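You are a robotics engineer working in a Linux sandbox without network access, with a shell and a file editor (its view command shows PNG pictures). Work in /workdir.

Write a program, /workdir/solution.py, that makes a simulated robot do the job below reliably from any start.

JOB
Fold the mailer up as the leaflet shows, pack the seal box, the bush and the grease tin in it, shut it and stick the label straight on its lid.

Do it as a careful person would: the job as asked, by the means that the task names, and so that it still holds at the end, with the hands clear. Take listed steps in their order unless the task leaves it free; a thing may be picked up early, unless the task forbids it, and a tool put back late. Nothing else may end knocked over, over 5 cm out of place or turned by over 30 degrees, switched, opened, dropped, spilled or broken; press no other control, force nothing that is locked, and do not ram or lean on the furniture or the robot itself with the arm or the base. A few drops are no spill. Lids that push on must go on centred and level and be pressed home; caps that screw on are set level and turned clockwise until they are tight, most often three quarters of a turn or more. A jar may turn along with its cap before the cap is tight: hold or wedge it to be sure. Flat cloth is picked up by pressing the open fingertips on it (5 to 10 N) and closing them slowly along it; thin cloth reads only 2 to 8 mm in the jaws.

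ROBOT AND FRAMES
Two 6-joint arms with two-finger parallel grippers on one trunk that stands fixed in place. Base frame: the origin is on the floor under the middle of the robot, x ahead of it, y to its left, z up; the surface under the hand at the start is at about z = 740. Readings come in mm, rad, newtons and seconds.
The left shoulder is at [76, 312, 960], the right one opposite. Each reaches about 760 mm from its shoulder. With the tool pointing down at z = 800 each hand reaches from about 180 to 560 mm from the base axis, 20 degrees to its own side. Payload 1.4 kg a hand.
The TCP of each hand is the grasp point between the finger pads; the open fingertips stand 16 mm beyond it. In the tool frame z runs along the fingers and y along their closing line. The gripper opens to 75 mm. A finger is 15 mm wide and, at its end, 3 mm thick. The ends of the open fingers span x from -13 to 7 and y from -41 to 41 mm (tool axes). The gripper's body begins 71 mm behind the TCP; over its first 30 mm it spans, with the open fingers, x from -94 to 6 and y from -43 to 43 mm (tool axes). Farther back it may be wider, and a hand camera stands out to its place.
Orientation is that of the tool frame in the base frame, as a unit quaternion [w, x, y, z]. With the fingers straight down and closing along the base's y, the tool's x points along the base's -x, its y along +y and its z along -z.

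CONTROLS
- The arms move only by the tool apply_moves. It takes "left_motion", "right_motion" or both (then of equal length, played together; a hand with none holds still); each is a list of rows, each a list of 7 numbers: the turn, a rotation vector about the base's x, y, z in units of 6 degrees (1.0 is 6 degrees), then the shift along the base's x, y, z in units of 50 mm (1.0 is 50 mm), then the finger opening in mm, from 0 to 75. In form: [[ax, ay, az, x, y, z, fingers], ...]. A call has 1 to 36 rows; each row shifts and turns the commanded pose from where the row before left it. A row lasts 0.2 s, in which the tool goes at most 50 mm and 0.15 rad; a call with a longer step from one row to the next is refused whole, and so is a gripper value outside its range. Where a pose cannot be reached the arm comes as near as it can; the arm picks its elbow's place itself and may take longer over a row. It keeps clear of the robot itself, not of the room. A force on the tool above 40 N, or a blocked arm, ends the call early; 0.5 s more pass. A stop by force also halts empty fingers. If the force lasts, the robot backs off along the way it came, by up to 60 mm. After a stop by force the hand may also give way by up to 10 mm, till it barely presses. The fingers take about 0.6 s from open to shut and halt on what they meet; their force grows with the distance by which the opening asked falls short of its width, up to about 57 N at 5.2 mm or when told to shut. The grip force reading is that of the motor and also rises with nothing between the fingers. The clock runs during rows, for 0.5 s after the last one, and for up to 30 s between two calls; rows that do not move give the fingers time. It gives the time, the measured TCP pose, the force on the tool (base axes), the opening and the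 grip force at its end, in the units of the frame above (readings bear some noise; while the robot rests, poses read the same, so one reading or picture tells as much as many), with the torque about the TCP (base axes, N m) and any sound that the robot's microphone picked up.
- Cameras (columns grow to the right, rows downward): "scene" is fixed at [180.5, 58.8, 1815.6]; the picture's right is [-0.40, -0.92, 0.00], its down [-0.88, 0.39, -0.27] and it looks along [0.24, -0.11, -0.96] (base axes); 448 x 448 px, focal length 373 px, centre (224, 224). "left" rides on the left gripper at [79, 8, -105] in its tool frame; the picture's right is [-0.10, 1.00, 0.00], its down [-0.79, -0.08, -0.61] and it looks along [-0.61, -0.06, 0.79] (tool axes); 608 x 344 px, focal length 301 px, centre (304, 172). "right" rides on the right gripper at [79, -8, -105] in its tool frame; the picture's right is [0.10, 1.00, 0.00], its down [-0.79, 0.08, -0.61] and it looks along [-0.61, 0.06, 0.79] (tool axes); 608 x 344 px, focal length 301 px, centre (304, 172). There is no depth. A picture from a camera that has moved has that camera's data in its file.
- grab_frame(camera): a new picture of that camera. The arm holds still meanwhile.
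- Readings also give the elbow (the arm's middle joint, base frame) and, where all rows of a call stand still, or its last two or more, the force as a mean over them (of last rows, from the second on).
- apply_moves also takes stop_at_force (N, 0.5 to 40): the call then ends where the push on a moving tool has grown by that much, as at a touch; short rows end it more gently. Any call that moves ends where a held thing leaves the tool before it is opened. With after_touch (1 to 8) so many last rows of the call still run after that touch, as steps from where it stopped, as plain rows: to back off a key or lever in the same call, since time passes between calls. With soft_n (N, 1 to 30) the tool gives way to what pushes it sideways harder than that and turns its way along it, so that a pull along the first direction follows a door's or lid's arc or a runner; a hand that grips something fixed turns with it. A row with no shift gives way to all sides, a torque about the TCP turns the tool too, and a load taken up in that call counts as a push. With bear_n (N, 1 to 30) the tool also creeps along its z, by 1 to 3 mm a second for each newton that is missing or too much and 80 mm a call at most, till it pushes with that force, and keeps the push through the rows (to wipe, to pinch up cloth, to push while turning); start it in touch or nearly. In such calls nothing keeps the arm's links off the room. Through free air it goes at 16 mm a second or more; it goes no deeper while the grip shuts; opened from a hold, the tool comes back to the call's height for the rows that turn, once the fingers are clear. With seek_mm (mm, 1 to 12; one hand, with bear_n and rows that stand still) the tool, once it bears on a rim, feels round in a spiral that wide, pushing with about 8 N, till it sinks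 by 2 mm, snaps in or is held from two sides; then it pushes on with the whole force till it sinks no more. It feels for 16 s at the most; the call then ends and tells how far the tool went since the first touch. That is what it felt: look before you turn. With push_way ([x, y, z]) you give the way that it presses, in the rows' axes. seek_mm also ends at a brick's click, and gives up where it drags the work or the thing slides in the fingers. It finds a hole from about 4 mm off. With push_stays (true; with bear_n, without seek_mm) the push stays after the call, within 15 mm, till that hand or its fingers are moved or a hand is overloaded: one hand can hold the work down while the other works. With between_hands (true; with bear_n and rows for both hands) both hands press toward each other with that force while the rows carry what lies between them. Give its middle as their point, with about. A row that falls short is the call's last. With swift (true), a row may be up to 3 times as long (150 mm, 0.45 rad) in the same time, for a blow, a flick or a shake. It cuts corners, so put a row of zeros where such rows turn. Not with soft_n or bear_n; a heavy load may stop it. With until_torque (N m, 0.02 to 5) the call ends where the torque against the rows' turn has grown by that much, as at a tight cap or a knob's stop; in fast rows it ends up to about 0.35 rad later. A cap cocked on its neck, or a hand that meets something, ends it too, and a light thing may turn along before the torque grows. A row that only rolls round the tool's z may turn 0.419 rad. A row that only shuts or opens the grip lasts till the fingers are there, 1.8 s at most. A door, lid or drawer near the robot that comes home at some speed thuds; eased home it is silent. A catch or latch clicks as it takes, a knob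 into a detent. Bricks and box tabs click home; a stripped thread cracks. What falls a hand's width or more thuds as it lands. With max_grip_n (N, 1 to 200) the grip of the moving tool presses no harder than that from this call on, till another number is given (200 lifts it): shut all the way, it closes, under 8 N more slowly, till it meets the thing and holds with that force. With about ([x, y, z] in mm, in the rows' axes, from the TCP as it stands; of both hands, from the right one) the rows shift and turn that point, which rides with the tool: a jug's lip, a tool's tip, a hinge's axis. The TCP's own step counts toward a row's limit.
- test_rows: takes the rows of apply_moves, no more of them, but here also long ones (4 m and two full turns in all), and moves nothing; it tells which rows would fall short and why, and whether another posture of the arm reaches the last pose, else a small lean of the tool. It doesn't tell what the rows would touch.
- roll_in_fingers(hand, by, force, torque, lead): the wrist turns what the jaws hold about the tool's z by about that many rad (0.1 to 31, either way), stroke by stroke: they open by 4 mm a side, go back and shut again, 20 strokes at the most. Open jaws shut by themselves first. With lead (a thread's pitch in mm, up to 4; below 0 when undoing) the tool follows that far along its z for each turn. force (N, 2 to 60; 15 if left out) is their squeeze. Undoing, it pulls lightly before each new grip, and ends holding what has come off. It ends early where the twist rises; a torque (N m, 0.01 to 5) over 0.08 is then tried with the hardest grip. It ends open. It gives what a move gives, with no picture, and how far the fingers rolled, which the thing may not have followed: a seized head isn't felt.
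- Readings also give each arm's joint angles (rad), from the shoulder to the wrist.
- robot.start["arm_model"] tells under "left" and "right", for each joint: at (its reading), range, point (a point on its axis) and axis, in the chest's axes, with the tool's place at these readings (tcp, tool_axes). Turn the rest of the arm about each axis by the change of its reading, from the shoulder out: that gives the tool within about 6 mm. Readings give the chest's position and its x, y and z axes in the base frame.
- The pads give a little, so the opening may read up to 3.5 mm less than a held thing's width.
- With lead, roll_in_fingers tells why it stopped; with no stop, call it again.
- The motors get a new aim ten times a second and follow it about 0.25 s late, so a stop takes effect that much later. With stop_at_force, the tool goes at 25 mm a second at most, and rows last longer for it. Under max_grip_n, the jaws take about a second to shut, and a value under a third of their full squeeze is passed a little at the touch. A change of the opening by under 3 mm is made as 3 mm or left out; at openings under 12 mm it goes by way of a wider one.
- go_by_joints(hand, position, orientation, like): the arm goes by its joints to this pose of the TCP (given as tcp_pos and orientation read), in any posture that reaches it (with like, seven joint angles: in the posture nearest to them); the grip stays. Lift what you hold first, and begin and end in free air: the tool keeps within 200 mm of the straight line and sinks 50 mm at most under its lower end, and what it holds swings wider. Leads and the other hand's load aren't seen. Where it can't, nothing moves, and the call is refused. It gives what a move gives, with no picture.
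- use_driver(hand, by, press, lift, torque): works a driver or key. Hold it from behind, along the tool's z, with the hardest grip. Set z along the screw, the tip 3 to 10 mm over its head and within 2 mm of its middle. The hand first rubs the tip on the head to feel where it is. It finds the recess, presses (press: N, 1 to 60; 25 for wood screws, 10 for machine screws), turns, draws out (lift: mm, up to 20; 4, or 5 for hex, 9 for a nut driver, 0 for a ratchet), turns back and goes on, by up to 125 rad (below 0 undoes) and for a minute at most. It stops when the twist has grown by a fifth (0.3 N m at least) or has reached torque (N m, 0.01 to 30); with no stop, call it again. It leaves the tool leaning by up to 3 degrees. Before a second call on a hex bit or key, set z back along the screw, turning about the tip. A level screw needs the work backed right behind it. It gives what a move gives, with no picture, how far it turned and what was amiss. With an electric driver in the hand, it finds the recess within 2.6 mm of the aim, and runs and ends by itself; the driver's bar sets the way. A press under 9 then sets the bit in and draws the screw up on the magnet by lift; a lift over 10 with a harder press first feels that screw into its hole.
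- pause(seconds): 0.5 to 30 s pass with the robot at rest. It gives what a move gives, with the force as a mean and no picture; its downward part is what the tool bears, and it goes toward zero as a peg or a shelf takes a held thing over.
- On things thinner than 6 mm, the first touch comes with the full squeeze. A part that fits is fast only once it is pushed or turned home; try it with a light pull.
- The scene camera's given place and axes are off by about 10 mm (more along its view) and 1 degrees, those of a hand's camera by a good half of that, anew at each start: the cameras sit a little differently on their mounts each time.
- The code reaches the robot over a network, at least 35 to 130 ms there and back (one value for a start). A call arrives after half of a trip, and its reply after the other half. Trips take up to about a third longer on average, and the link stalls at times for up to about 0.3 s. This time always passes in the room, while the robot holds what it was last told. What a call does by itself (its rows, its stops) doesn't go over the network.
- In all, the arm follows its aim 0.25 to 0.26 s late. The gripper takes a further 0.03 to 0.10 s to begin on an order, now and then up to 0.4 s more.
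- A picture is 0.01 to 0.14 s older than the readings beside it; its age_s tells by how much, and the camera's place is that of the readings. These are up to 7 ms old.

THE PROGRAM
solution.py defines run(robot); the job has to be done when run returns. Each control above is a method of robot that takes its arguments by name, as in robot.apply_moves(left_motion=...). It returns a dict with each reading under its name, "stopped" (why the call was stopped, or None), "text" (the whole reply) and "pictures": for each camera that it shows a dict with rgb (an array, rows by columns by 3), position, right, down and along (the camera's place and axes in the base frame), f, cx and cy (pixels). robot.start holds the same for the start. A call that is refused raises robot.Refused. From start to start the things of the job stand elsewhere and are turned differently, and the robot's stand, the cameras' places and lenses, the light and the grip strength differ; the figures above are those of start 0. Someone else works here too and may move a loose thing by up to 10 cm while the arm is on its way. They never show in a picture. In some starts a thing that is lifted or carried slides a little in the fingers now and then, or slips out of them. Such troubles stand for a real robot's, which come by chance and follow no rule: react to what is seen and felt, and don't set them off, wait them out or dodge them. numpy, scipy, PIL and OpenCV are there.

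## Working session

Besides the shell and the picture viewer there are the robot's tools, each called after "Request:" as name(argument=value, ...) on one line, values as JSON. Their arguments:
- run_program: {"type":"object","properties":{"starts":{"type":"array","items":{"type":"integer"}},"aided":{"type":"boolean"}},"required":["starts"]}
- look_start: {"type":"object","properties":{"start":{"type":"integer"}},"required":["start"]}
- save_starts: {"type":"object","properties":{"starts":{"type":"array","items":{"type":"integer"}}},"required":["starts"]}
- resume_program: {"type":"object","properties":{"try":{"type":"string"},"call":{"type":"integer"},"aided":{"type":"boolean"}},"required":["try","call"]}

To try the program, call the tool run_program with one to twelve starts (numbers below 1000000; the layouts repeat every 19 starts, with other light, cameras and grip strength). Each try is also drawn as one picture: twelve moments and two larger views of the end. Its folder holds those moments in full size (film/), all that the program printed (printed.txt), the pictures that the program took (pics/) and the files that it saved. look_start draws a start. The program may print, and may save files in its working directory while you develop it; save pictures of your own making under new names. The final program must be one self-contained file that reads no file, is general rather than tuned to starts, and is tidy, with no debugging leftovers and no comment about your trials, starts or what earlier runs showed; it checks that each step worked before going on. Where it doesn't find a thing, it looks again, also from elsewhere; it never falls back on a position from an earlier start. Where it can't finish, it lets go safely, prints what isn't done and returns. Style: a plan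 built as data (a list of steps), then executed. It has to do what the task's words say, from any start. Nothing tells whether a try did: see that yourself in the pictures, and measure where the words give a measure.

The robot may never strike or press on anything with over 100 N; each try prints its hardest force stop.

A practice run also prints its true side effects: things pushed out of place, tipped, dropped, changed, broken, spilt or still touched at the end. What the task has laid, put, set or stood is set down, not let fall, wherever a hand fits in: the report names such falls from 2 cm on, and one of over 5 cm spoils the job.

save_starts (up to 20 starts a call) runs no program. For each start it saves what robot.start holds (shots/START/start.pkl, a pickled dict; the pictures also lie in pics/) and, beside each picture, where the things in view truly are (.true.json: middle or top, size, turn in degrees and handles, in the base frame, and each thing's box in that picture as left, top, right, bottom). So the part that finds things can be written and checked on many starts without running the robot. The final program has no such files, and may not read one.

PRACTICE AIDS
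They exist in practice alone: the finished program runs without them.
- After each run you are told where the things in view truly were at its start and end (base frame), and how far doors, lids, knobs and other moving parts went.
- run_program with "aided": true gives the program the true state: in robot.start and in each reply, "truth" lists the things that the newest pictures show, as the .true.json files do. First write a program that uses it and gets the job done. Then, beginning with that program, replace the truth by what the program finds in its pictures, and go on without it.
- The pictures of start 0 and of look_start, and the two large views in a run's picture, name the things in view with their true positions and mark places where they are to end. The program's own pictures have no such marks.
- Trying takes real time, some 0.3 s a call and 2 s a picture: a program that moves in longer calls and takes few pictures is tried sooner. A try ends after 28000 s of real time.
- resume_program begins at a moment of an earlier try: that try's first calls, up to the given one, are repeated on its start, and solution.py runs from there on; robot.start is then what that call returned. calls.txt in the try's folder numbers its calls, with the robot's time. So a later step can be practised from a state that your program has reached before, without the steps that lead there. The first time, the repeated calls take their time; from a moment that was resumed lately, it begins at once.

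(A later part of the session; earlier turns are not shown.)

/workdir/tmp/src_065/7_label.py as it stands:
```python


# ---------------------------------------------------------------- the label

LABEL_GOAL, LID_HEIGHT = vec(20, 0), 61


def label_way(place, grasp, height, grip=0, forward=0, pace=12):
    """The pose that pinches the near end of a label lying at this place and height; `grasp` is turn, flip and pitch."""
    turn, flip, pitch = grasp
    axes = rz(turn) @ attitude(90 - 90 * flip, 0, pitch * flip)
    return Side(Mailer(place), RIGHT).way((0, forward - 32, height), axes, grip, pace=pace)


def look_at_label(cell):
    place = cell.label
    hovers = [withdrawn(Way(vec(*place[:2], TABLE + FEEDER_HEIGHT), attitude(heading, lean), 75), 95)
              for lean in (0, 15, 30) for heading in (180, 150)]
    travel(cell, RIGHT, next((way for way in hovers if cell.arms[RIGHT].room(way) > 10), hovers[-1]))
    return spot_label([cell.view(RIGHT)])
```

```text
truly, parts that move: mailer right outer wall turns from 90 (shut) to 0 (open) degrees: -0 at the start, -0 to 91.6 on the way, 89.6 at the end; mailer right wall top turns from 90 (shut) to 0 (open) degrees: 0 at the start, -0.2 to 97.6 on the way, 82.7 at the end; mailer right back ear turns from 90 (shut) to 0 (open) degrees: 0 at the start, -6.7 to 169.9 on the way, 89.6 at the end; mailer right front ear turns from 90 (shut) to 0 (open) degrees: -0 at the start, -0 to 161.2 on the way, 89.5 at the end; mailer back wall turns from 90 (shut) to 0 (open) degrees: -0 at the start, -0 to 139.1 on the way, 91 at the end; mailer right inner wall turns from 90 (shut) to 0 (open) degrees: 0 at the start, -0.1 to 109.3 on the way, 96.5 at the end; mailer front wall turns from 90 (shut) to 0 (open) degrees: 0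 at the start, 0 to 114.5 on the way, 89.4 at the end; mailer right lid wing turns from 90 (shut) to 0 (open) degrees: 0 at the start, -1.5 to 157 on the way, 91.9 at the end

start 37: the program ran to its end; ended at 1054 s after 575 calls; force stops 0; side effects: none; picture: runs/104_start37/film.png
truly, at the start (base frame, mm): mailer middle [371.0, -13.0, 741.0], turned -95.0 degrees; seal box middle [305.0, 251.0, 748.0], turned 58.0 degrees; mailer inside top [375.0, -14.0, 743.0], turned -95.0 degrees; bush middle [252.0, 155.0, 749.0], turned -146.0 degrees; grease tin middle [412.0, 361.0, 749.0], turned 136.0 degrees; label middle [413.0, -334.0, 815.0], turned -122.0 degrees; mailer left inner wall middle [386.0, 172.0, 741.0], turned to 0.0 degrees (shut 90.0, open 0.0); mailer left wall top middle [383.0, 139.0, 741.0], turned to 0.0 degrees (shut 90.0, open 0.0); mailer left outer wall middle [381.0, 107.0, 741.0], turned to -0.0 degrees (shut 90.0, open 0.0); mailer left front ear middle [298.0, 104.0, 741.0], turned to -0.0 degrees (shut 90.0, open 0.0); label feeder middle [445.0, -355.0, 777.0], turned -122.0 degrees; mailer left back ear middle [462.0, 91.0, 741.0], turned to 0.0 degrees (shut 90.0, open 0.0); mailer front wall middle [288.0, -7.0, 741.0], turned to 0.0 degrees (shut 90.0, open 0.0); mailer left lid wing middle [544.0, 74.0, 741.0], turned to 0.0 degrees (shut 90.0, open 0.0); mailer back wall middle [454.0, -20.0, 741.0], turned to -0.0 degrees (shut 90.0, open 0.0); mailer right inner wall middle [356.0, -198.0, 741.0], turned to 0.0 degrees (shut 90.0, open 0.0)
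truly, at the end (base frame, mm): mailer middle [364.0, -79.0, 795.0], turned -40.0 degrees; seal box middle [426.0, -58.0, 752.0], turned -130.0 degrees; mailer inside top [365.0, -78.0, 791.0], turned -40.0 degrees; bush middle [262.0, 499.0, 749.0], turned -162.0 degrees; grease tin middle [418.0, 159.0, 749.0], turned 133.0 degrees; label middle [413.0, -334.0, 815.0], turned -122.0 degrees; label feeder middle [445.0, -355.0, 777.0], turned -122.0 degrees; mailer right front ear middle [449.0, -114.0, 826.0], turned to 89.5 degrees (shut 90.0, open 0.0); mailer right outer wall middle [452.0, -116.0, 795.0], turned to 89.5 degrees (shut 90.0, open 0.0); mailer right inner wall middle [448.0, -110.0, 795.0], turned to 94.1 degrees (shut 90.0, open 0.0); mailer front wall middle [383.0, -57.0, 850.0], turned to 89.5 degrees (shut 90.0, open 0.0); mailer right wall top middle [469.0, -91.0, 795.0], turned to 85.2 degrees (shut 90.0, open 0.0); mailer left lid wing middle [359.0, 71.0, 742.0], turned to 1.3 degrees (shut 90.0, open 0.0); mailer back wall middle [383.0, -57.0, 742.0], turned to 90.2 degrees (shut 90.0, open 0.0); mailer left wall top middle [335.0, 23.0, 795.0], turned to 82.1 degrees (shut 90.0, open 0.0); mailer left outer wall middle [313.0, 2.0, 795.0], turned to 89.6 degrees (shut 90.0, open 0.0)
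truly, parts that move: mailer left inner wall turns from 90 (shut) to 0 (open) degrees: 0 at the start, 0 to 111.2 on the way, 97.2 at the end; mailer left wall top turns from 90 (shut) to 0 (open) degrees: 0 at the start, -0.1 to 98.6 on the way, 82.1 at the end; mailer left outer wall turns from 90 (shut) to 0 (open) degrees: -0 at the start, -0 to 90.5 on the way, 89.6 at the end; mailer left front ear turns from 90 (shut) to 0 (open) degrees: -0 at the start, -0 to 165.3 on the way, 89.5 at the end; mailer left back ear turns from 90 (shut) to 0 (open) degrees: 0 at the start, -7 to 172 on the way, 89.5 at the end; mailer front wall turns from 90 (shut) to 0 (open) degrees: 0 at the start, 0 to 122.9 on the way, 89.5 at the end; mailer left lid wing turns from 90 (shut) to 0 (open) degrees: 0 at the start, -3.3 to 25.8 on the way, 1.3 at the end; mailer back wall turns from 90 (shut) to 0 (open) degrees: -0 at the start, -0 to 139.5 on the way, 90.2 at the end

start 46: the program ran to its end; ended at 1576 s after 884 calls; force stops 0; side effects: none; picture: runs/104_start46/film.png
truly, at the start (base frame, mm): mailer middle [282.0, 119.0, 741.0], turned -96.0 degrees; seal box middle [435.0, 537.0, 748.0], turned -89.0 degrees; mailer inside top [286.0, 119.0, 743.0], turned -96.0 degrees; bush middle [368.0, 341.0, 749.0], turned 152.0 degrees; grease tin middle [270.0, 404.0, 749.0], turned -149.0 degrees; label middle [490.0, -146.0, 815.0], turned -89.0 degrees; mailer right outer wall middle [270.0, -1.0, 741.0], turned to -0.0 degrees (shut 90.0, open 0.0); mailer right wall top middle [267.0, -33.0, 741.0], turned to 0.0 degrees (shut 90.0, open 0.0); mailer right inner wall middle [264.0, -65.0, 741.0], turned to 0.0 degrees (shut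 90.0, open 0.0); mailer right back ear middle [353.0, 1.0, 741.0], turned to 0.0 degrees (shut 90.0, open 0.0); mailer left inner wall middle [300.0, 304.0, 741.0], turned to 0.0 degrees (shut 90.0, open 0.0); mailer left wall top middle [297.0, 272.0, 741.0], turned to 0.0 degrees (shut 90.0, open 0.0); mailer back wall middle [365.0, 111.0, 741.0], turned to -0.0 degrees (shut 90.0, open 0.0); mailer front wall middle [199.0, 127.0, 741.0], turned to -0.0 degrees (shut 90.0, open 0.0); mailer right lid wing middle [437.0, 3.0, 741.0], turned to 0.0 degrees (shut 90.0, open 0.0); mailer left outer wall middle [293.0, 239.0, 741.0], turned to -0.0 degrees (shut 90.0, open 0.0)
truly, at the end (base frame, mm): label middle [438.0, 42.0, 800.0], turned -70.0 degrees; mailer left wall top middle [406.0, 144.0, 801.0], turned to 81.6 degrees (shut 90.0, open 0.0); mailer left outer wall middle [405.0, 147.0, 771.0], turned to 89.6 degrees (shut 90.0, open 0.0); label feeder middle [528.0, -146.0, 777.0], turned -89.0 degrees; mailer lid middle [434.0, 61.0, 798.0], turned to 91.4 degrees (shut 90.0, open 0.0); mailer front wall middle [382.0, 43.0, 771.0], turned to 89.4 degrees (shut 90.0, open 0.0); mailer tuck flap middle [385.0, 44.0, 770.0], turned to 88.1 degrees (shut 90.0, open 0.0); mailer back wall middle [484.0, 78.0, 771.0], turned to 91.1 degrees (shut 90.0, open 0.0); mailer right wall top middle [461.0, -22.0, 801.0], turned to 82.4 degrees (shut 90.0, open 0.0); mailer right outer wall middle [462.0, -26.0, 771.0], turned to 89.6 degrees (shut 90.0, open 0.0); mailer right inner wall middle [460.0, -19.0, 772.0], turned to 96.8 degrees (shut 90.0, open 0.0); mailer right lid wing middle [459.0, -13.0, 777.0], turned to 93.0 degrees (shut 90.0, open 0.0)
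truly, parts that move: mailer right outer wall turns from 90 (shut) to 0 (open) degrees: -0 at the start, -0 to 90.7 on the way, 89.6 at the end; mailer right wall top turns from 90 (shut) to 0 (open) degrees: 0 at the start, -0.2 to 97.5 on the way, 82.4 at the end; mailer right inner wall turns from 90 (shut) to 0 (open) degrees: 0 at the start, -0.1 to 110.3 on the way, 96.8 at the end; mailer right back ear turns from 90 (shut) to 0 (open) degrees: 0 at the start, -8.7 to 172 on the way, 89.5 at the end; mailer left inner wall turns from 90 (shut) to 0 (open) degrees: 0 at the start, 0 to 110.7 on the way, 97.6 at the end; mailer left wall top turns from 90 (shut) to 0 (open) degrees: 0 at the start, -0.2 to 98.1 on the way, 81.6 at the end; mailer back wall turns from 90 (shut) to 0 (open) degrees: -0 at the start, -0 to 140.3 on the way, 91.1 at the end; mailer front wall turns from 90 (shut) to 0 (open) degrees: -0 at the start, -0 to 117.6 on the way, 89.4 at the end

start 48: the program ran to its end; ended at 1324 s after 707 calls; force stops 0; side effects: none; picture: runs/104_start48/film.png
truly, at the start (base frame, mm): mailer middle [411.0, 151.0, 741.0], turned -111.0 degrees; seal box middle [616.0, 418.0, 748.0], turned -124.0 degrees; mailer inside top [414.0, 150.0, 743.0], turned -111.0 degrees; bush middle [393.0, 392.0, 749.0], turned -103.0 degrees; grease tin middle [584.0, 314.0, 749.0], turned -34.0 degrees; label middle [434.0, -323.0, 815.0], turned -68.0 degrees; mailer right inner wall middle [345.0, -22.0, 741.0], turned to 0.0 degrees (shut 90.0, open 0.0); mailer right wall top middle [356.0, 8.0, 741.0], turned to 0.0 degrees (shut 90.0, open 0.0); mailer right front ear middle [294.0, 76.0, 741.0], turned to -0.0 degrees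 (shut 90.0, open 0.0); mailer right outer wall middle [368.0, 39.0, 741.0], turned to -0.0 degrees (shut 90.0, open 0.0); mailer right back ear middle [448.0, 18.0, 741.0], turned to 0.0 degrees (shut 90.0, open 0.0); mailer left front ear middle [373.0, 284.0, 741.0], turned to -0.0 degrees (shut 90.0, open 0.0); mailer front wall middle [333.0, 181.0, 741.0], turned to 0.0 degrees (shut 90.0, open 0.0); mailer left outer wall middle [453.0, 264.0, 741.0], turned to -0.0 degrees (shut 90.0, open 0.0); mailer left wall top middle [465.0, 295.0, 741.0], turned to 0.0 degrees (shut 90.0, open 0.0); mailer right lid wing middle [530.0, -2.0, 741.0], turned to 0.0 degrees (shut 90.0, open 0.0)
truly, at the end (base frame, mm): label middle [451.0, 32.0, 801.0], turned -79.0 degrees; label feeder middle [469.0, -309.0, 777.0], turned -68.0 degrees; mailer lid middle [448.0, 53.0, 799.0], turned to 90.7 degrees (shut 90.0, open 0.0); mailer tuck flap middle [397.0, 42.0, 771.0], turned to 88.9 degrees (shut 90.0, open 0.0); mailer front wall middle [394.0, 41.0, 771.0], turned to 89.4 degrees (shut 90.0, open 0.0); mailer back wall middle [500.0, 63.0, 771.0], turned to 91.0 degrees (shut 90.0, open 0.0); mailer right wall top middle [465.0, -33.0, 801.0], turned to 82.2 degrees (shut 90.0, open 0.0); mailer right outer wall middle [466.0, -37.0, 771.0], turned to 89.6 degrees (shut 90.0, open 0.0); mailer right inner wall middle [465.0, -30.0, 772.0], turned to 97.0 degrees (shut 90.0, open 0.0); mailer right lid wing middle [464.0, -24.0, 777.0], turned to 92.3 degrees (shut 90.0, open 0.0)
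truly, parts that move: mailer right inner wall turns from 90 (shut) to 0 (open) degrees: 0 at the start, 0 to 110.8 on the way, 97 at the end; mailer right wall top turns from 90 (shut) to 0 (open) degrees: 0 at the start, -0.2 to 82.5 on the way, 82.2 at the end; mailer right front ear turns from 90 (shut) to 0 (open) degrees: -0 at the start, -0 to 164.4 on the way, 89.5 at the end; mailer right outer wall turns from 90 (shut) to 0 (open) degrees: -0 at the start, -0 to 90.8 on the way, 89.6 at the end; mailer right back ear turns from 90 (shut) to 0 (open) degrees: 0 at the start, -4.7 to 170.9 on the way, 89.5 at the end; mailer left front ear turns from 90 (shut) to 0 (open) degrees: -0 at the start, -0 to 171.8 on the way, 89.5 at the end; mailer front wall turns from 90 (shut) to 0 (open) degrees: 0 at the start, 0 to 127 on the way, 89.4 at the end; mailer left outer wall turns from 90 (shut) to 0 (open) degrees: -0 at the start, -0 to 90.7 on the way, 89.6 at the end

start 52: the program ran to its end; ended at 1346 s after 736 calls; force stops 0; side effects: none; picture: runs/104_start52/film.png
truly, at the start (base frame, mm): mailer middle [286.0, -100.0, 741.0], turned -92.0 degrees; seal box middle [438.0, 207.0, 748.0], turned 50.0 degrees; mailer inside top [290.0, -100.0, 743.0], turned -92.0 degrees; bush middle [397.0, 126.0, 749.0], turned 22.0 degrees; grease tin middle [444.0, 299.0, 749.0], turned 107.0 degrees; mailer left inner wall middle [293.0, 86.0, 741.0], turned to 0.0 degrees (shut 90.0, open 0.0); mailer left wall top middle [292.0, 53.0, 741.0], turned to 0.0 degrees (shut 90.0, open 0.0); mailer back wall middle [370.0, -103.0, 741.0], turned to -0.0 degrees (shut 90.0, open 0.0); mailer left outer wall middle [290.0, 21.0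, 741.0], turned to -0.0 degrees (shut 90.0, open 0.0); mailer right outer wall middle [282.0, -220.0, 741.0], turned to -0.0 degrees (shut 90.0, open 0.0); mailer left back ear middle [372.0, 8.0, 741.0], turned to 0.0 degrees (shut 90.0, open 0.0); mailer right back ear middle [365.0, -214.0, 741.0], turned to 0.0 degrees (shut 90.0, open 0.0); mailer front wall middle [203.0, -97.0, 741.0], turned to 0.0 degrees (shut 90.0, open 0.0); mailer right wall top middle [281.0, -253.0, 741.0], turned to 0.0 degrees (shut 90.0, open 0.0); mailer right front ear middle [200.0, -208.0, 741.0], turned to -0.0 degrees (shut 90.0, open 0.0); mailer left front ear middle [208.0, 14.0, 741.0], turned to -0.0 degrees (shut 90.0, open 0.0)
truly, at the end (base frame, mm): label middle [461.0, 30.0, 801.0], turned -80.0 degrees; label feeder middle [352.0, -428.0, 777.0], turned -61.0 degrees; mailer lid middle [456.0, 52.0, 798.0], turned to 91.5 degrees (shut 90.0, open 0.0); mailer front wall middle [403.0, 41.0, 771.0], turned to 89.4 degrees (shut 90.0, open 0.0); mailer tuck flap middle [406.0, 41.0, 770.0], turned to 88.0 degrees (shut 90.0, open 0.0); mailer back wall middle [508.0, 63.0, 771.0], turned to 91.0 degrees (shut 90.0, open 0.0); mailer right wall top middle [474.0, -34.0, 801.0], turned to 81.1 degrees (shut 90.0, open 0.0); mailer right outer wall middle [475.0, -37.0, 771.0], turned to 89.6 degrees (shut 90.0, open 0.0); mailer right inner wall middle [473.0, -30.0, 773.0], turned to 98.1 degrees (shut 90.0, open 0.0)
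truly, parts that move: mailer left inner wall turns from 90 (shut) to 0 (open) degrees: 0 at the start, 0 to 107.7 on the way, 95.9 at the end; mailer left wall top turns from 90 (shut) to 0 (open) degrees: 0 at the start, -0.1 to 98 on the way, 83.4 at the end; mailer back wall turns from 90 (shut) to 0 (open) degrees: -0 at the start, -0 to 140.4 on the way, 91 at the end; mailer left outer wall turns from 90 (shut) to 0 (open) degrees: -0 at the start, -0 to 90.5 on the way, 89.6 at the end; mailer right outer wall turns from 90 (shut) to 0 (open) degrees: -0 at the start, -0 to 90.9 on the way, 89.6 at the end; mailer left back ear turns from 90 (shut) to 0 (open) degrees: 0 at the start, -9 to 171.9 on the way, 89.5 at the end; mailer right back ear turns from 90 (shut) to 0 (open) degrees: 0 at the start, -9 to 172 on the way, 89.5 at the end; mailer front wall turns from 90 (shut) to 0 (open) degrees: 0 at the start, 0 to 122.2 on the way, 89.4 at the end

start 39: the program ran to its end; ended at 1552 s after 891 calls; force stops 0; side effects: none; picture: runs/104_start39/film.png
truly, at the start (base frame, mm): mailer middle [331.0, 72.0, 741.0], turned -81.0 degrees; seal box middle [490.0, 367.0, 748.0], turned 46.0 degrees; mailer inside top [334.0, 72.0, 743.0], turned -81.0 degrees; bush middle [405.0, 312.0, 749.0], turned 41.0 degrees; grease tin middle [403.0, 437.0, 749.0], turned 81.0 degrees; label middle [488.0, -248.0, 815.0], turned -69.0 degrees; mailer left inner wall middle [302.0, 255.0, 741.0], turned to 0.0 degrees (shut 90.0, open 0.0); mailer front wall middle [248.0, 59.0, 741.0], turned to -0.0 degrees (shut 90.0, open 0.0); mailer right front ear middle [267.0, -51.0, 741.0], turned to -0.0 degrees (shut 90.0, open 0.0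); mailer left wall top middle [307.0, 223.0, 741.0], turned to 0.0 degrees (shut 90.0, open 0.0); mailer right outer wall middle [349.0, -47.0, 741.0], turned to -0.0 degrees (shut 90.0, open 0.0); mailer left back ear middle [395.0, 194.0, 741.0], turned to 0.0 degrees (shut 90.0, open 0.0); mailer left outer wall middle [312.0, 191.0, 741.0], turned to -0.0 degrees (shut 90.0, open 0.0); mailer right wall top middle [354.0, -80.0, 741.0], turned to 0.0 degrees (shut 90.0, open 0.0); mailer left lid wing middle [479.0, 197.0, 741.0], turned to 0.0 degrees (shut 90.0, open 0.0); mailer right inner wall middle [359.0, -112.0, 741.0], turned to 0.0 degrees (shut 90.0, open 0.0)
truly, at the end (base frame, mm): label middle [422.0, -33.0, 800.0], turned -86.0 degrees; label feeder middle [523.0, -235.0, 777.0], turned -69.0 degrees; mailer right wall top middle [432.0, -116.0, 801.0], turned to 83.7 degrees (shut 90.0, open 0.0); mailer right outer wall middle [433.0, -120.0, 771.0], turned to 89.6 degrees (shut 90.0, open 0.0); mailer right inner wall middle [432.0, -113.0, 772.0], turned to 95.6 degrees (shut 90.0, open 0.0); mailer right lid wing middle [432.0, -107.0, 777.0], turned to 92.0 degrees (shut 90.0, open 0.0); mailer left outer wall middle [414.0, 61.0, 771.0], turned to 89.5 degrees (shut 90.0, open 0.0); mailer front wall middle [370.0, -35.0, 771.0], turned to 89.4 degrees (shut 90.0, open 0.0); mailer tuck flap middle [373.0, -34.0, 770.0], turned to 88.1 degrees (shut 90.0, open 0.0); mailer lid middle [424.0, -29.0, 798.0], turned to 91.4 degrees (shut 90.0, open 0.0); mailer back wall middle [477.0, -24.0, 771.0], turned to 91.0 degrees (shut 90.0, open 0.0)
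truly, parts that move: mailer left inner wall turns from 90 (shut) to 0 (open) degrees: 0 at the start, 0 to 108 on the way, 93 at the end; mailer front wall turns from 90 (shut) to 0 (open) degrees: -0 at the start, -0 to 123.7 on the way, 89.4 at the end; mailer right front ear turns from 90 (shut) to 0 (open) degrees: -0 at the start, -0 to 163.5 on the way, 89.5 at the end; mailer left wall top turns from 90 (shut) to 0 (open) degrees: 0 at the start, -0.1 to 97 on the way, 86.3 at the end; mailer right outer wall turns from 90 (shut) to 0 (open) degrees: -0 at the start, -0 to 90.5 on the way, 89.6 at the end; mailer left back ear turns from 90 (shut) to 0 (open) degrees: 0 at the start, -9 to 172 on the way, 89.6 at the end; mailer left outer wall turns from 90 (shut) to 0 (open) degrees: -0 at the start, -0 to 90.5 on the way, 89.5 at the end; mailer right wall top turns from 90 (shut) to 0 (open) degrees: 0 at the start, -0.1 to 98 on the way, 83.7 at the end
```

```bash
cd /workdir; V='^=.*ok|ready|^off| go \(|aim|aside|click|raised in|detour|watch| slide | at \[(?!.*BAD)' dev/lg.py 104 23 28 30 51 34 35 36 37 46 48 52 39 | cut -c1-170; for d in runs/104_*; do tail -1 $d/log.txt | cut -c1-100; done
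```

```text
#### 23 
=136 t=279 bend front wall further FAILED
#### 28 
!! 439 [stopped in row 9 (left hand): held thing left tool
#### 30 
=732 t=1403 stick label on FAILED
stick label on: label is not on its feeder
=752 t=1436 stick label on FAILED
stick label on: label is not on its feeder
=774 t=1471 stick label on FAILED
stick label on: label is not on its feeder
=796 t=1506 stick label on FAILED
stick label on: label is not on its feeder
=850 t=1579 stick label on FAILED
stick label on: label is not on its feeder
=889 t=1635 stick label on FAILED
Stopped: 6 tries to stick label on have failed
#### 51 
=130 t=223 bend back wall up FAILED
=256 t=464 bend front wall further FAILED
!! 275 [stopped in row 5 (left hand): force on tool passed its limit at 40 N
crease front wall: stopped in row 5 (left hand): force on tool passed its limit at 40 N
=287 t=518 crease front wall FAILED
!! 516 [stopped in row 5 (right hand): held thing left tool
!! 556 [stopped in row 2 (right hand): force on tool passed its limit at 56 N
raise left outer wall: stopped in row 2 (right hand): force on tool passed its limit at 56 N
!! 592 [stopped in row 2 (right hand): force on tool passed its limit at 81 N
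roll left inner wall in: stopped in row 2 (right hand): force on tool passed its limit at 81 N
!! 815 [stopped in row 3 (left hand): held thing left tool
!! 833 [stopped in row 7 (left hand): held thing left tool
=842 t=1449 shut lid FAILED
856 at [393 -33 -114] err [0 0 0] sh 0.82 fw=90/89 bw=89/88 tf=82/72 BAD
!! 937 [right hand (row 4: arm would meet other arm; short by 15 mm and 0.052 rad)]
stick label on: an arm fell short
!! 939 [right hand (row 1: arm would meet other arm; short by 10 mm and 0 rad)]
!! 942 [stopped in row 2 (left hand): arm was blocked (arm near other arm)
stick label on: stopped in row 2 (left hand): arm was blocked (arm near other arm)
!! 944 [right hand (row 1: arm would meet other arm; short by 7 mm and 0 rad)]
!! 945 [left hand (row 1: arm would meet other arm; short by 17.0 mm and 0.052 rad), right hand (row 1: arm would
stick label on: stopped in row 1 (left hand): arm was blocked (arm near other arm)
!! 947 [right hand (row 1: arm would meet other arm; short by 10 mm and 0 rad)]
!! 948 [left hand (row 1: arm would meet other arm; short by 18.0 mm and 0.052 rad), right hand (row 1: arm would
stick label on: stopped in row 1 (left hand): arm was blocked (arm near other arm)
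!! 950 [right hand (row 1: arm would meet other arm; short by 14 mm and 0.017 rad)]
Stopped: it is not to be seen how try to stick label on went
!! 952 [right hand (row 1: arm would meet other arm; short by 15 mm and 0.017 rad)]
#### 34 

#### 35 

#### 36 
=96 t=181 bend back wall up FAILED
=239 t=452 bend front wall further FAILED
826 at [452 81 -74] err [-2 -1 0] sh 0.91 l=91/103 tf=/77 rlw=92/80 llw=94/80 BAD
#### 37 
!! 56 [stopped in row 3 (left hand): held thing left tool
!! 493 [stopped in row 5 (left hand): held thing left tool
pack grease tin: mailer is not to be made out
pack grease tin: mailer is not to be made out
pack grease tin: mailer is not to be made out
Stopped: it is not to be seen how try to pack grease tin went
#### 46 
=181 t=350 bend front wall further FAILED
!! 255 [left forearm leant on something, up to 7 N]
!! 256 [left forearm leant on something, up to 7 N]
!! 257 [left forearm leant on something, up to 7 N]
!! 258 [left forearm leant on something, up to 6 N]
!! 259 [left forearm leant on something, up to 5 N]
!! 260 [left forearm leant on something, up to 4 N]
!! 261 [left forearm leant on something, up to 4 N]
!! 262 [left forearm leant on something, up to 4 N]
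!! 377 [right hand (row 1: arm would meet robots body; short by 7 mm and 0.017 rad)]
raise right outer wall: an arm fell short
!! 379 [right hand (row 1: arm would meet robots body; short by 16 mm and 0 rad)]
=388 t=694 raise right outer wall FAILED
!! 602 [stopped in row 4 (left hand): held thing left tool
#### 48 
=159 t=316 bend front wall up FAILED
!! 503 [stopped in row 3 (left hand): held thing left tool
#### 52 

#### 39 
!! 402 [stopped in row 4 (right hand): held thing left tool
!! 405 [stopped in row 10 (right hand): held thing left tool
!! 409 [stopped in row 4 (right hand): held thing left tool
=745 t=1344 stick label on FAILED
stick label on: label is not on its feeder
=767 t=1377 stick label on FAILED
stick label on: label is not on its feeder
=789 t=1410 stick label on FAILED
stick label on: label is not on its feeder
=845 t=1482 stick label on FAILED
stick label on: label is not on its feeder
=867 t=1514 stick label on FAILED
stick label on: label is not on its feeder
=889 t=1547 stick label on FAILED
Stopped: 6 tries to stick label on have failed
== call 711 t=1313 stick the label on ok
== call 728 t=1374 stick the label on ok
   raised in ['move:989', 'back_off:2365', 'run:2433', 'run:2622']
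== call 776 t=1414 stick the label on ok
== call 708 t=1307 stick the label on ok
== call 861 t=1526 stick the label on ok
Stopped: it is not to be seen how the try to pack the grease tin went. Not done: pack the grease tin
   raised in ['move:989', 'back_off:2365', 'run:2433', 'run:2622']
== call 883 t=1573 stick the label on ok
== call 706 t=1321 stick the label on ok
   raised in ['play:1017', 'move:994', 'back_off:2365', 'run:2433']
== call 735 t=1343 stick the label on ok
```

```bash
cd /workdir; ls dev dev/src; wc -l dev/src/*.py; ls runs | tail -15
```

```text
dev:
L.py
ba.py
base.py
colfit.py
crop.py
cu.py
dp.py
dry.py
dryall.sh
ds.py
e1.py
e10.py
e11.py
e12.py
e2.py
e3.py
e4.py
e5.py
e6.py
e7.py
e8.py
e9.py
ed.py
err.py
err2.py
fake.py
fing.py
harness.py
hs.py
hv.py
kin.py
kin0.py
last.sh
lb.py
lg.py
lib.py
lt.py
mk.sh
off.py
ops.py
pk.py
pp.py
pt.py
pw.sh
rc.py
reach.py
rect.py
rect2.py
rig.py
room.pkl
sheet.py
src
src_067
src_079
src_084
src_094
src_104
stiff.py
t1.py
tc.sh
tips.py
tk.py
top.py
tr.py
tv.py
x1.py
x10.py
x2.py
x3.py
x4.py
x5.py
x6.py
x7.py
x8.py
x9.py
zoom.py

dev/src:
1_arm.py
2_see.py
2_things.py
3_cell.py
4_fold.py
5_lid.py
6_pack.py
7_label.py
8_place.py
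9_plan.py
   331 dev/src/1_arm.py
   415 dev/src/2_see.py
   179 dev/src/2_things.py
   342 dev/src/3_cell.py
   339 dev/src/4_fold.py
   161 dev/src/5_lid.py
   167 dev/src/6_pack.py
   152 dev/src/7_label.py
   215 dev/src/8_place.py
   134 dev/src/9_plan.py
  2435 total
101_start19
102_start19
103_start19
104_start23
104_start28
104_start30
104_start34
104_start35
104_start36
104_start37
104_start39
104_start46
104_start48
104_start51
104_start52
```

```bash
cd /workdir; cat dev/src/7_label.py
```

```text
# ---------------------------------------------------------------- the label

LABEL_GOAL, LID_HEIGHT, LABEL_PINCH, LABEL_DROOP, LABEL_SAG = vec(20, 0, 0), 60, 32, 8, 5


def label_way(place, grasp, height, grip=0, pace=12):
    """The pose that pinches the near end of a label at this place and height; `grasp` is turn, flip and pitch."""
    turn, flip, pitch = grasp
    axes = rz(turn) @ attitude(90 - 90 * flip, 0, pitch * flip)
    return Side(Mailer(place), RIGHT).way((0, -LABEL_PINCH, height), axes, grip, pace=pace)


def label_goal(mailer):
    return vec(*(mailer.origin + mailer.axes @ LABEL_GOAL)[:2], mailer.place[2])


def flattest(cell, place, height, turn, flip, points=np.zeros((0, 3))):
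    """The flattest grasp of a label at this place that the arm has room for, the more after failures, after its merit."""
    options = []
    for pitch in range(79, 54, -3):
        way = label_way(place, (turn, flip, pitch), height, 26)
        ways = way, withdrawn(way, 22), raised(withdrawn(way, 22), 45)
        lack = max(0, 10 + 3 * len(cell.failures) - min(*map(cell.arms[RIGHT].room, ways), hand_gap(way, points) + 3))
        options.append((pitch - 5 * lack, (turn, flip, pitch)))
        if not lack:
            break
    return max(options)


def label_grasp(cell):
    """The grasp that suits both the feeder and the lid best."""
    feeder, options = feeder_points(cell.label, -19), []
    for turn, flip in product(np.arange(-52.5, 53, 7.5), (1, -1)):
        merit, grasp = flattest(cell, cell.label, FEEDER_HEIGHT, turn, flip, feeder)
        if merit > 20:
            on_lid = max(flattest(cell, goal, LID_HEIGHT, turn, flip)[0] - cost
                         for goal, cost in (((440, -40, -95), 0), ((470, -60, -75), 10)))
            options.append((min(merit + 8, on_lid) + 0.1 * on_lid - 0.15 * abs(turn), grasp))
    if not options:
        raise Trouble("the label is out of reach")
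    return max(options)[1]


def look_at_label(cell):
    """Finds the label's place on the feeder anew, from as steeply above as the arm allows."""
    middle = vec(*cell.label[:2], TABLE + FEEDER_HEIGHT)
    hovers = [Way(middle + axes @ (22, 0, -85), axes, 75)
              for lean in (-10, 0, 15, 30) for heading in (180, 140) for axes in [attitude(heading, lean)]]
    for hover in [way for way in hovers if cell.arms[RIGHT].room(way) > 10][:3]:
        cell.travel({RIGHT: hover}, still=1)
        view = cell.view(RIGHT)
        place = spot_label([view])
        if place is not None:
            off, share = fit_label(view, vec(*place[:2], middle[2]), rz(place[2]))
            if share > 0.6:
                return place + off
    raise Trouble("the label is not on its feeder")


def take_label(cell):
    """Pinches the end of the label that stands out over the feeder, and peels it off. Returns the grasp."""
    cell.park(LEFT)
    cell.label = look_at_label(cell)
    grasp = label_grasp(cell)
    pinch = label_way(cell.label, grasp, FEEDER_HEIGHT, 26)
    cell.travel({RIGHT: raised(withdrawn(pinch, 22), 45)}, still=1)
    cell.move({RIGHT: [withdrawn(pinch, 24)]}, free=True)
    cell.move({RIGHT: [withdrawn(pinch, 22), pinch]}, still=1)
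    cell.move({RIGHT: [pinch._replace(grip=0)]}, still=5, grip_force=20)
    lifted = raised(pinch._replace(tip=pinch.tip + 10 * pinch.axes[:, 2] * (1, 1, 0), grip=0), 35, 6)
    cell.move({RIGHT: [lifted, raised(lifted, 25, 10)]})
    return grasp


def label_presser(frame, u, v, grip, force=7):
    """The left hand's pose that presses on the label at this point from its middle."""
    return frame.way((-LABEL_GOAL[0] - u, v, LID_HEIGHT + 2), attitude(0, 30), grip, force=-UP * force)


def sight_label(cell, goal, grasp):
    """The place to aim at for the held label to come down on its goal, as the left hand's camera sees both."""
    turn, flip, pitch = grasp
    view, mailer = cell.look_closely(LEFT)
    tip = cell.arms[RIGHT].pose()[0]
    axes = rz(goal[2] + turn) @ rx(pitch - 90) @ rz(-turn) @ rx(-LABEL_DROOP)
    off, share = fit_label(view, tip + LABEL_PINCH * axes[:, 1] - LABEL_SAG * UP, axes)
    if share < 0.35:
        cell.held_label = None
        raise Trouble("the label is not in the fingers")
    skew = wrap(np.degrees(np.arctan2(axes[1, 0], axes[0, 0])) - goal[2])
    return label_goal(mailer) - off - (0, 0, skew)


def lay_label(cell, grasp, sight=sight_label):
    """Lays the held label on the lid, far end first, and draws the finger out while the other hand holds it down."""
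    frame, goal = cell.side(LEFT), label_goal(cell.mailer)
    length = LABEL_SIZE[0] / 2 + LABEL_PINCH
    touch = length * sind(90 - grasp[2] + LABEL_DROOP)

    def lowered(height):
        way = label_way(goal, grasp, LID_HEIGHT + height, pace=5)
        shortening = length - np.sqrt(length ** 2 - min(height, touch) ** 2)
        return way._replace(tip=way.tip + shortening * unit(way.axes[:, 2] * (1, 1, 0)))

    cell.travel({RIGHT: lowered(touch + 45)._replace(pace=30)}, still=1)
    cell.move({RIGHT: [lowered(touch + 18)]}, free=True)
    cell.travel({LEFT: frame.way((32, 36, LID_HEIGHT + 112), attitude(0, 25), 0)}, still=1)
    goal = sight(cell, goal, grasp)
    cell.move({RIGHT: [lowered(touch + 16)]}, free=True, still=1)
    cell.move({RIGHT: [lowered(height) for height in (touch + 14, touch, touch * 0.7, touch * 0.4, 5)]})
    cell.move({LEFT: landing(label_presser(frame, 0, 22, 24), 35)})
    held, cell.held_label = cell.arms[RIGHT].goal, None
    loose = held._replace(tip=held.tip - 8 * grasp[1] * held.axes[:, 1], grip=16)
    clear = withdrawn(loose, 22)._replace(pace=4)
    cell.move({RIGHT: [loose] * 3 + [clear, raised(clear, 45)]}, grip_force=200)
    let_go(cell, LEFT)


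def smooth_label(cell):
    """Presses the label on all over, from its middle outward."""
    frame = cell.side(LEFT)
    cell.travel({LEFT: raised(label_presser(frame, 0, 0, 22), 50)}, still=1)
    for v, grip in ((0, 22), (0, 68)):
        cell.move({LEFT: [way for u in (0, -25, 25) for press in [label_presser(frame, u, v, grip)]
                          for way in landing(press, 14)[::2] + [press, press, raised(press, 0), raised(press, 14)]]})
    let_go(cell, LEFT)


def stick_label(cell):
    cell.held_label = cell.held_label or take_label(cell)
    merit, grasp = flattest(cell, label_goal(cell.mailer), LID_HEIGHT, *cell.held_label[:2])
    if merit < 20:
        raise Trouble("the lid is out of the label's reach")
    lay_label(cell, grasp)
    cell.park(RIGHT, LEFT)
    smooth_label(cell)


def sketch_label(cell):
    lay_label(cell, (*label_grasp(cell)[:2], 64), lambda cell, goal, grasp: goal)


def labelled(cell):
    """Whether the label is seen lying straight on the lid."""
    cell.park(RIGHT)
    cell.travel({LEFT: cell.side(LEFT).way((0, 0, LID_HEIGHT + 90), attitude(0, 15), 75)}, still=1)
    view, mailer = cell.look_closely(LEFT)
    goal = label_goal(mailer)
    off, share = fit_label(view, vec(*goal[:2], TABLE + LID_HEIGHT), mailer.axes)
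    return share > 0.5 and norm(off[:2]) < 15 and abs(off[2]) < 6
```

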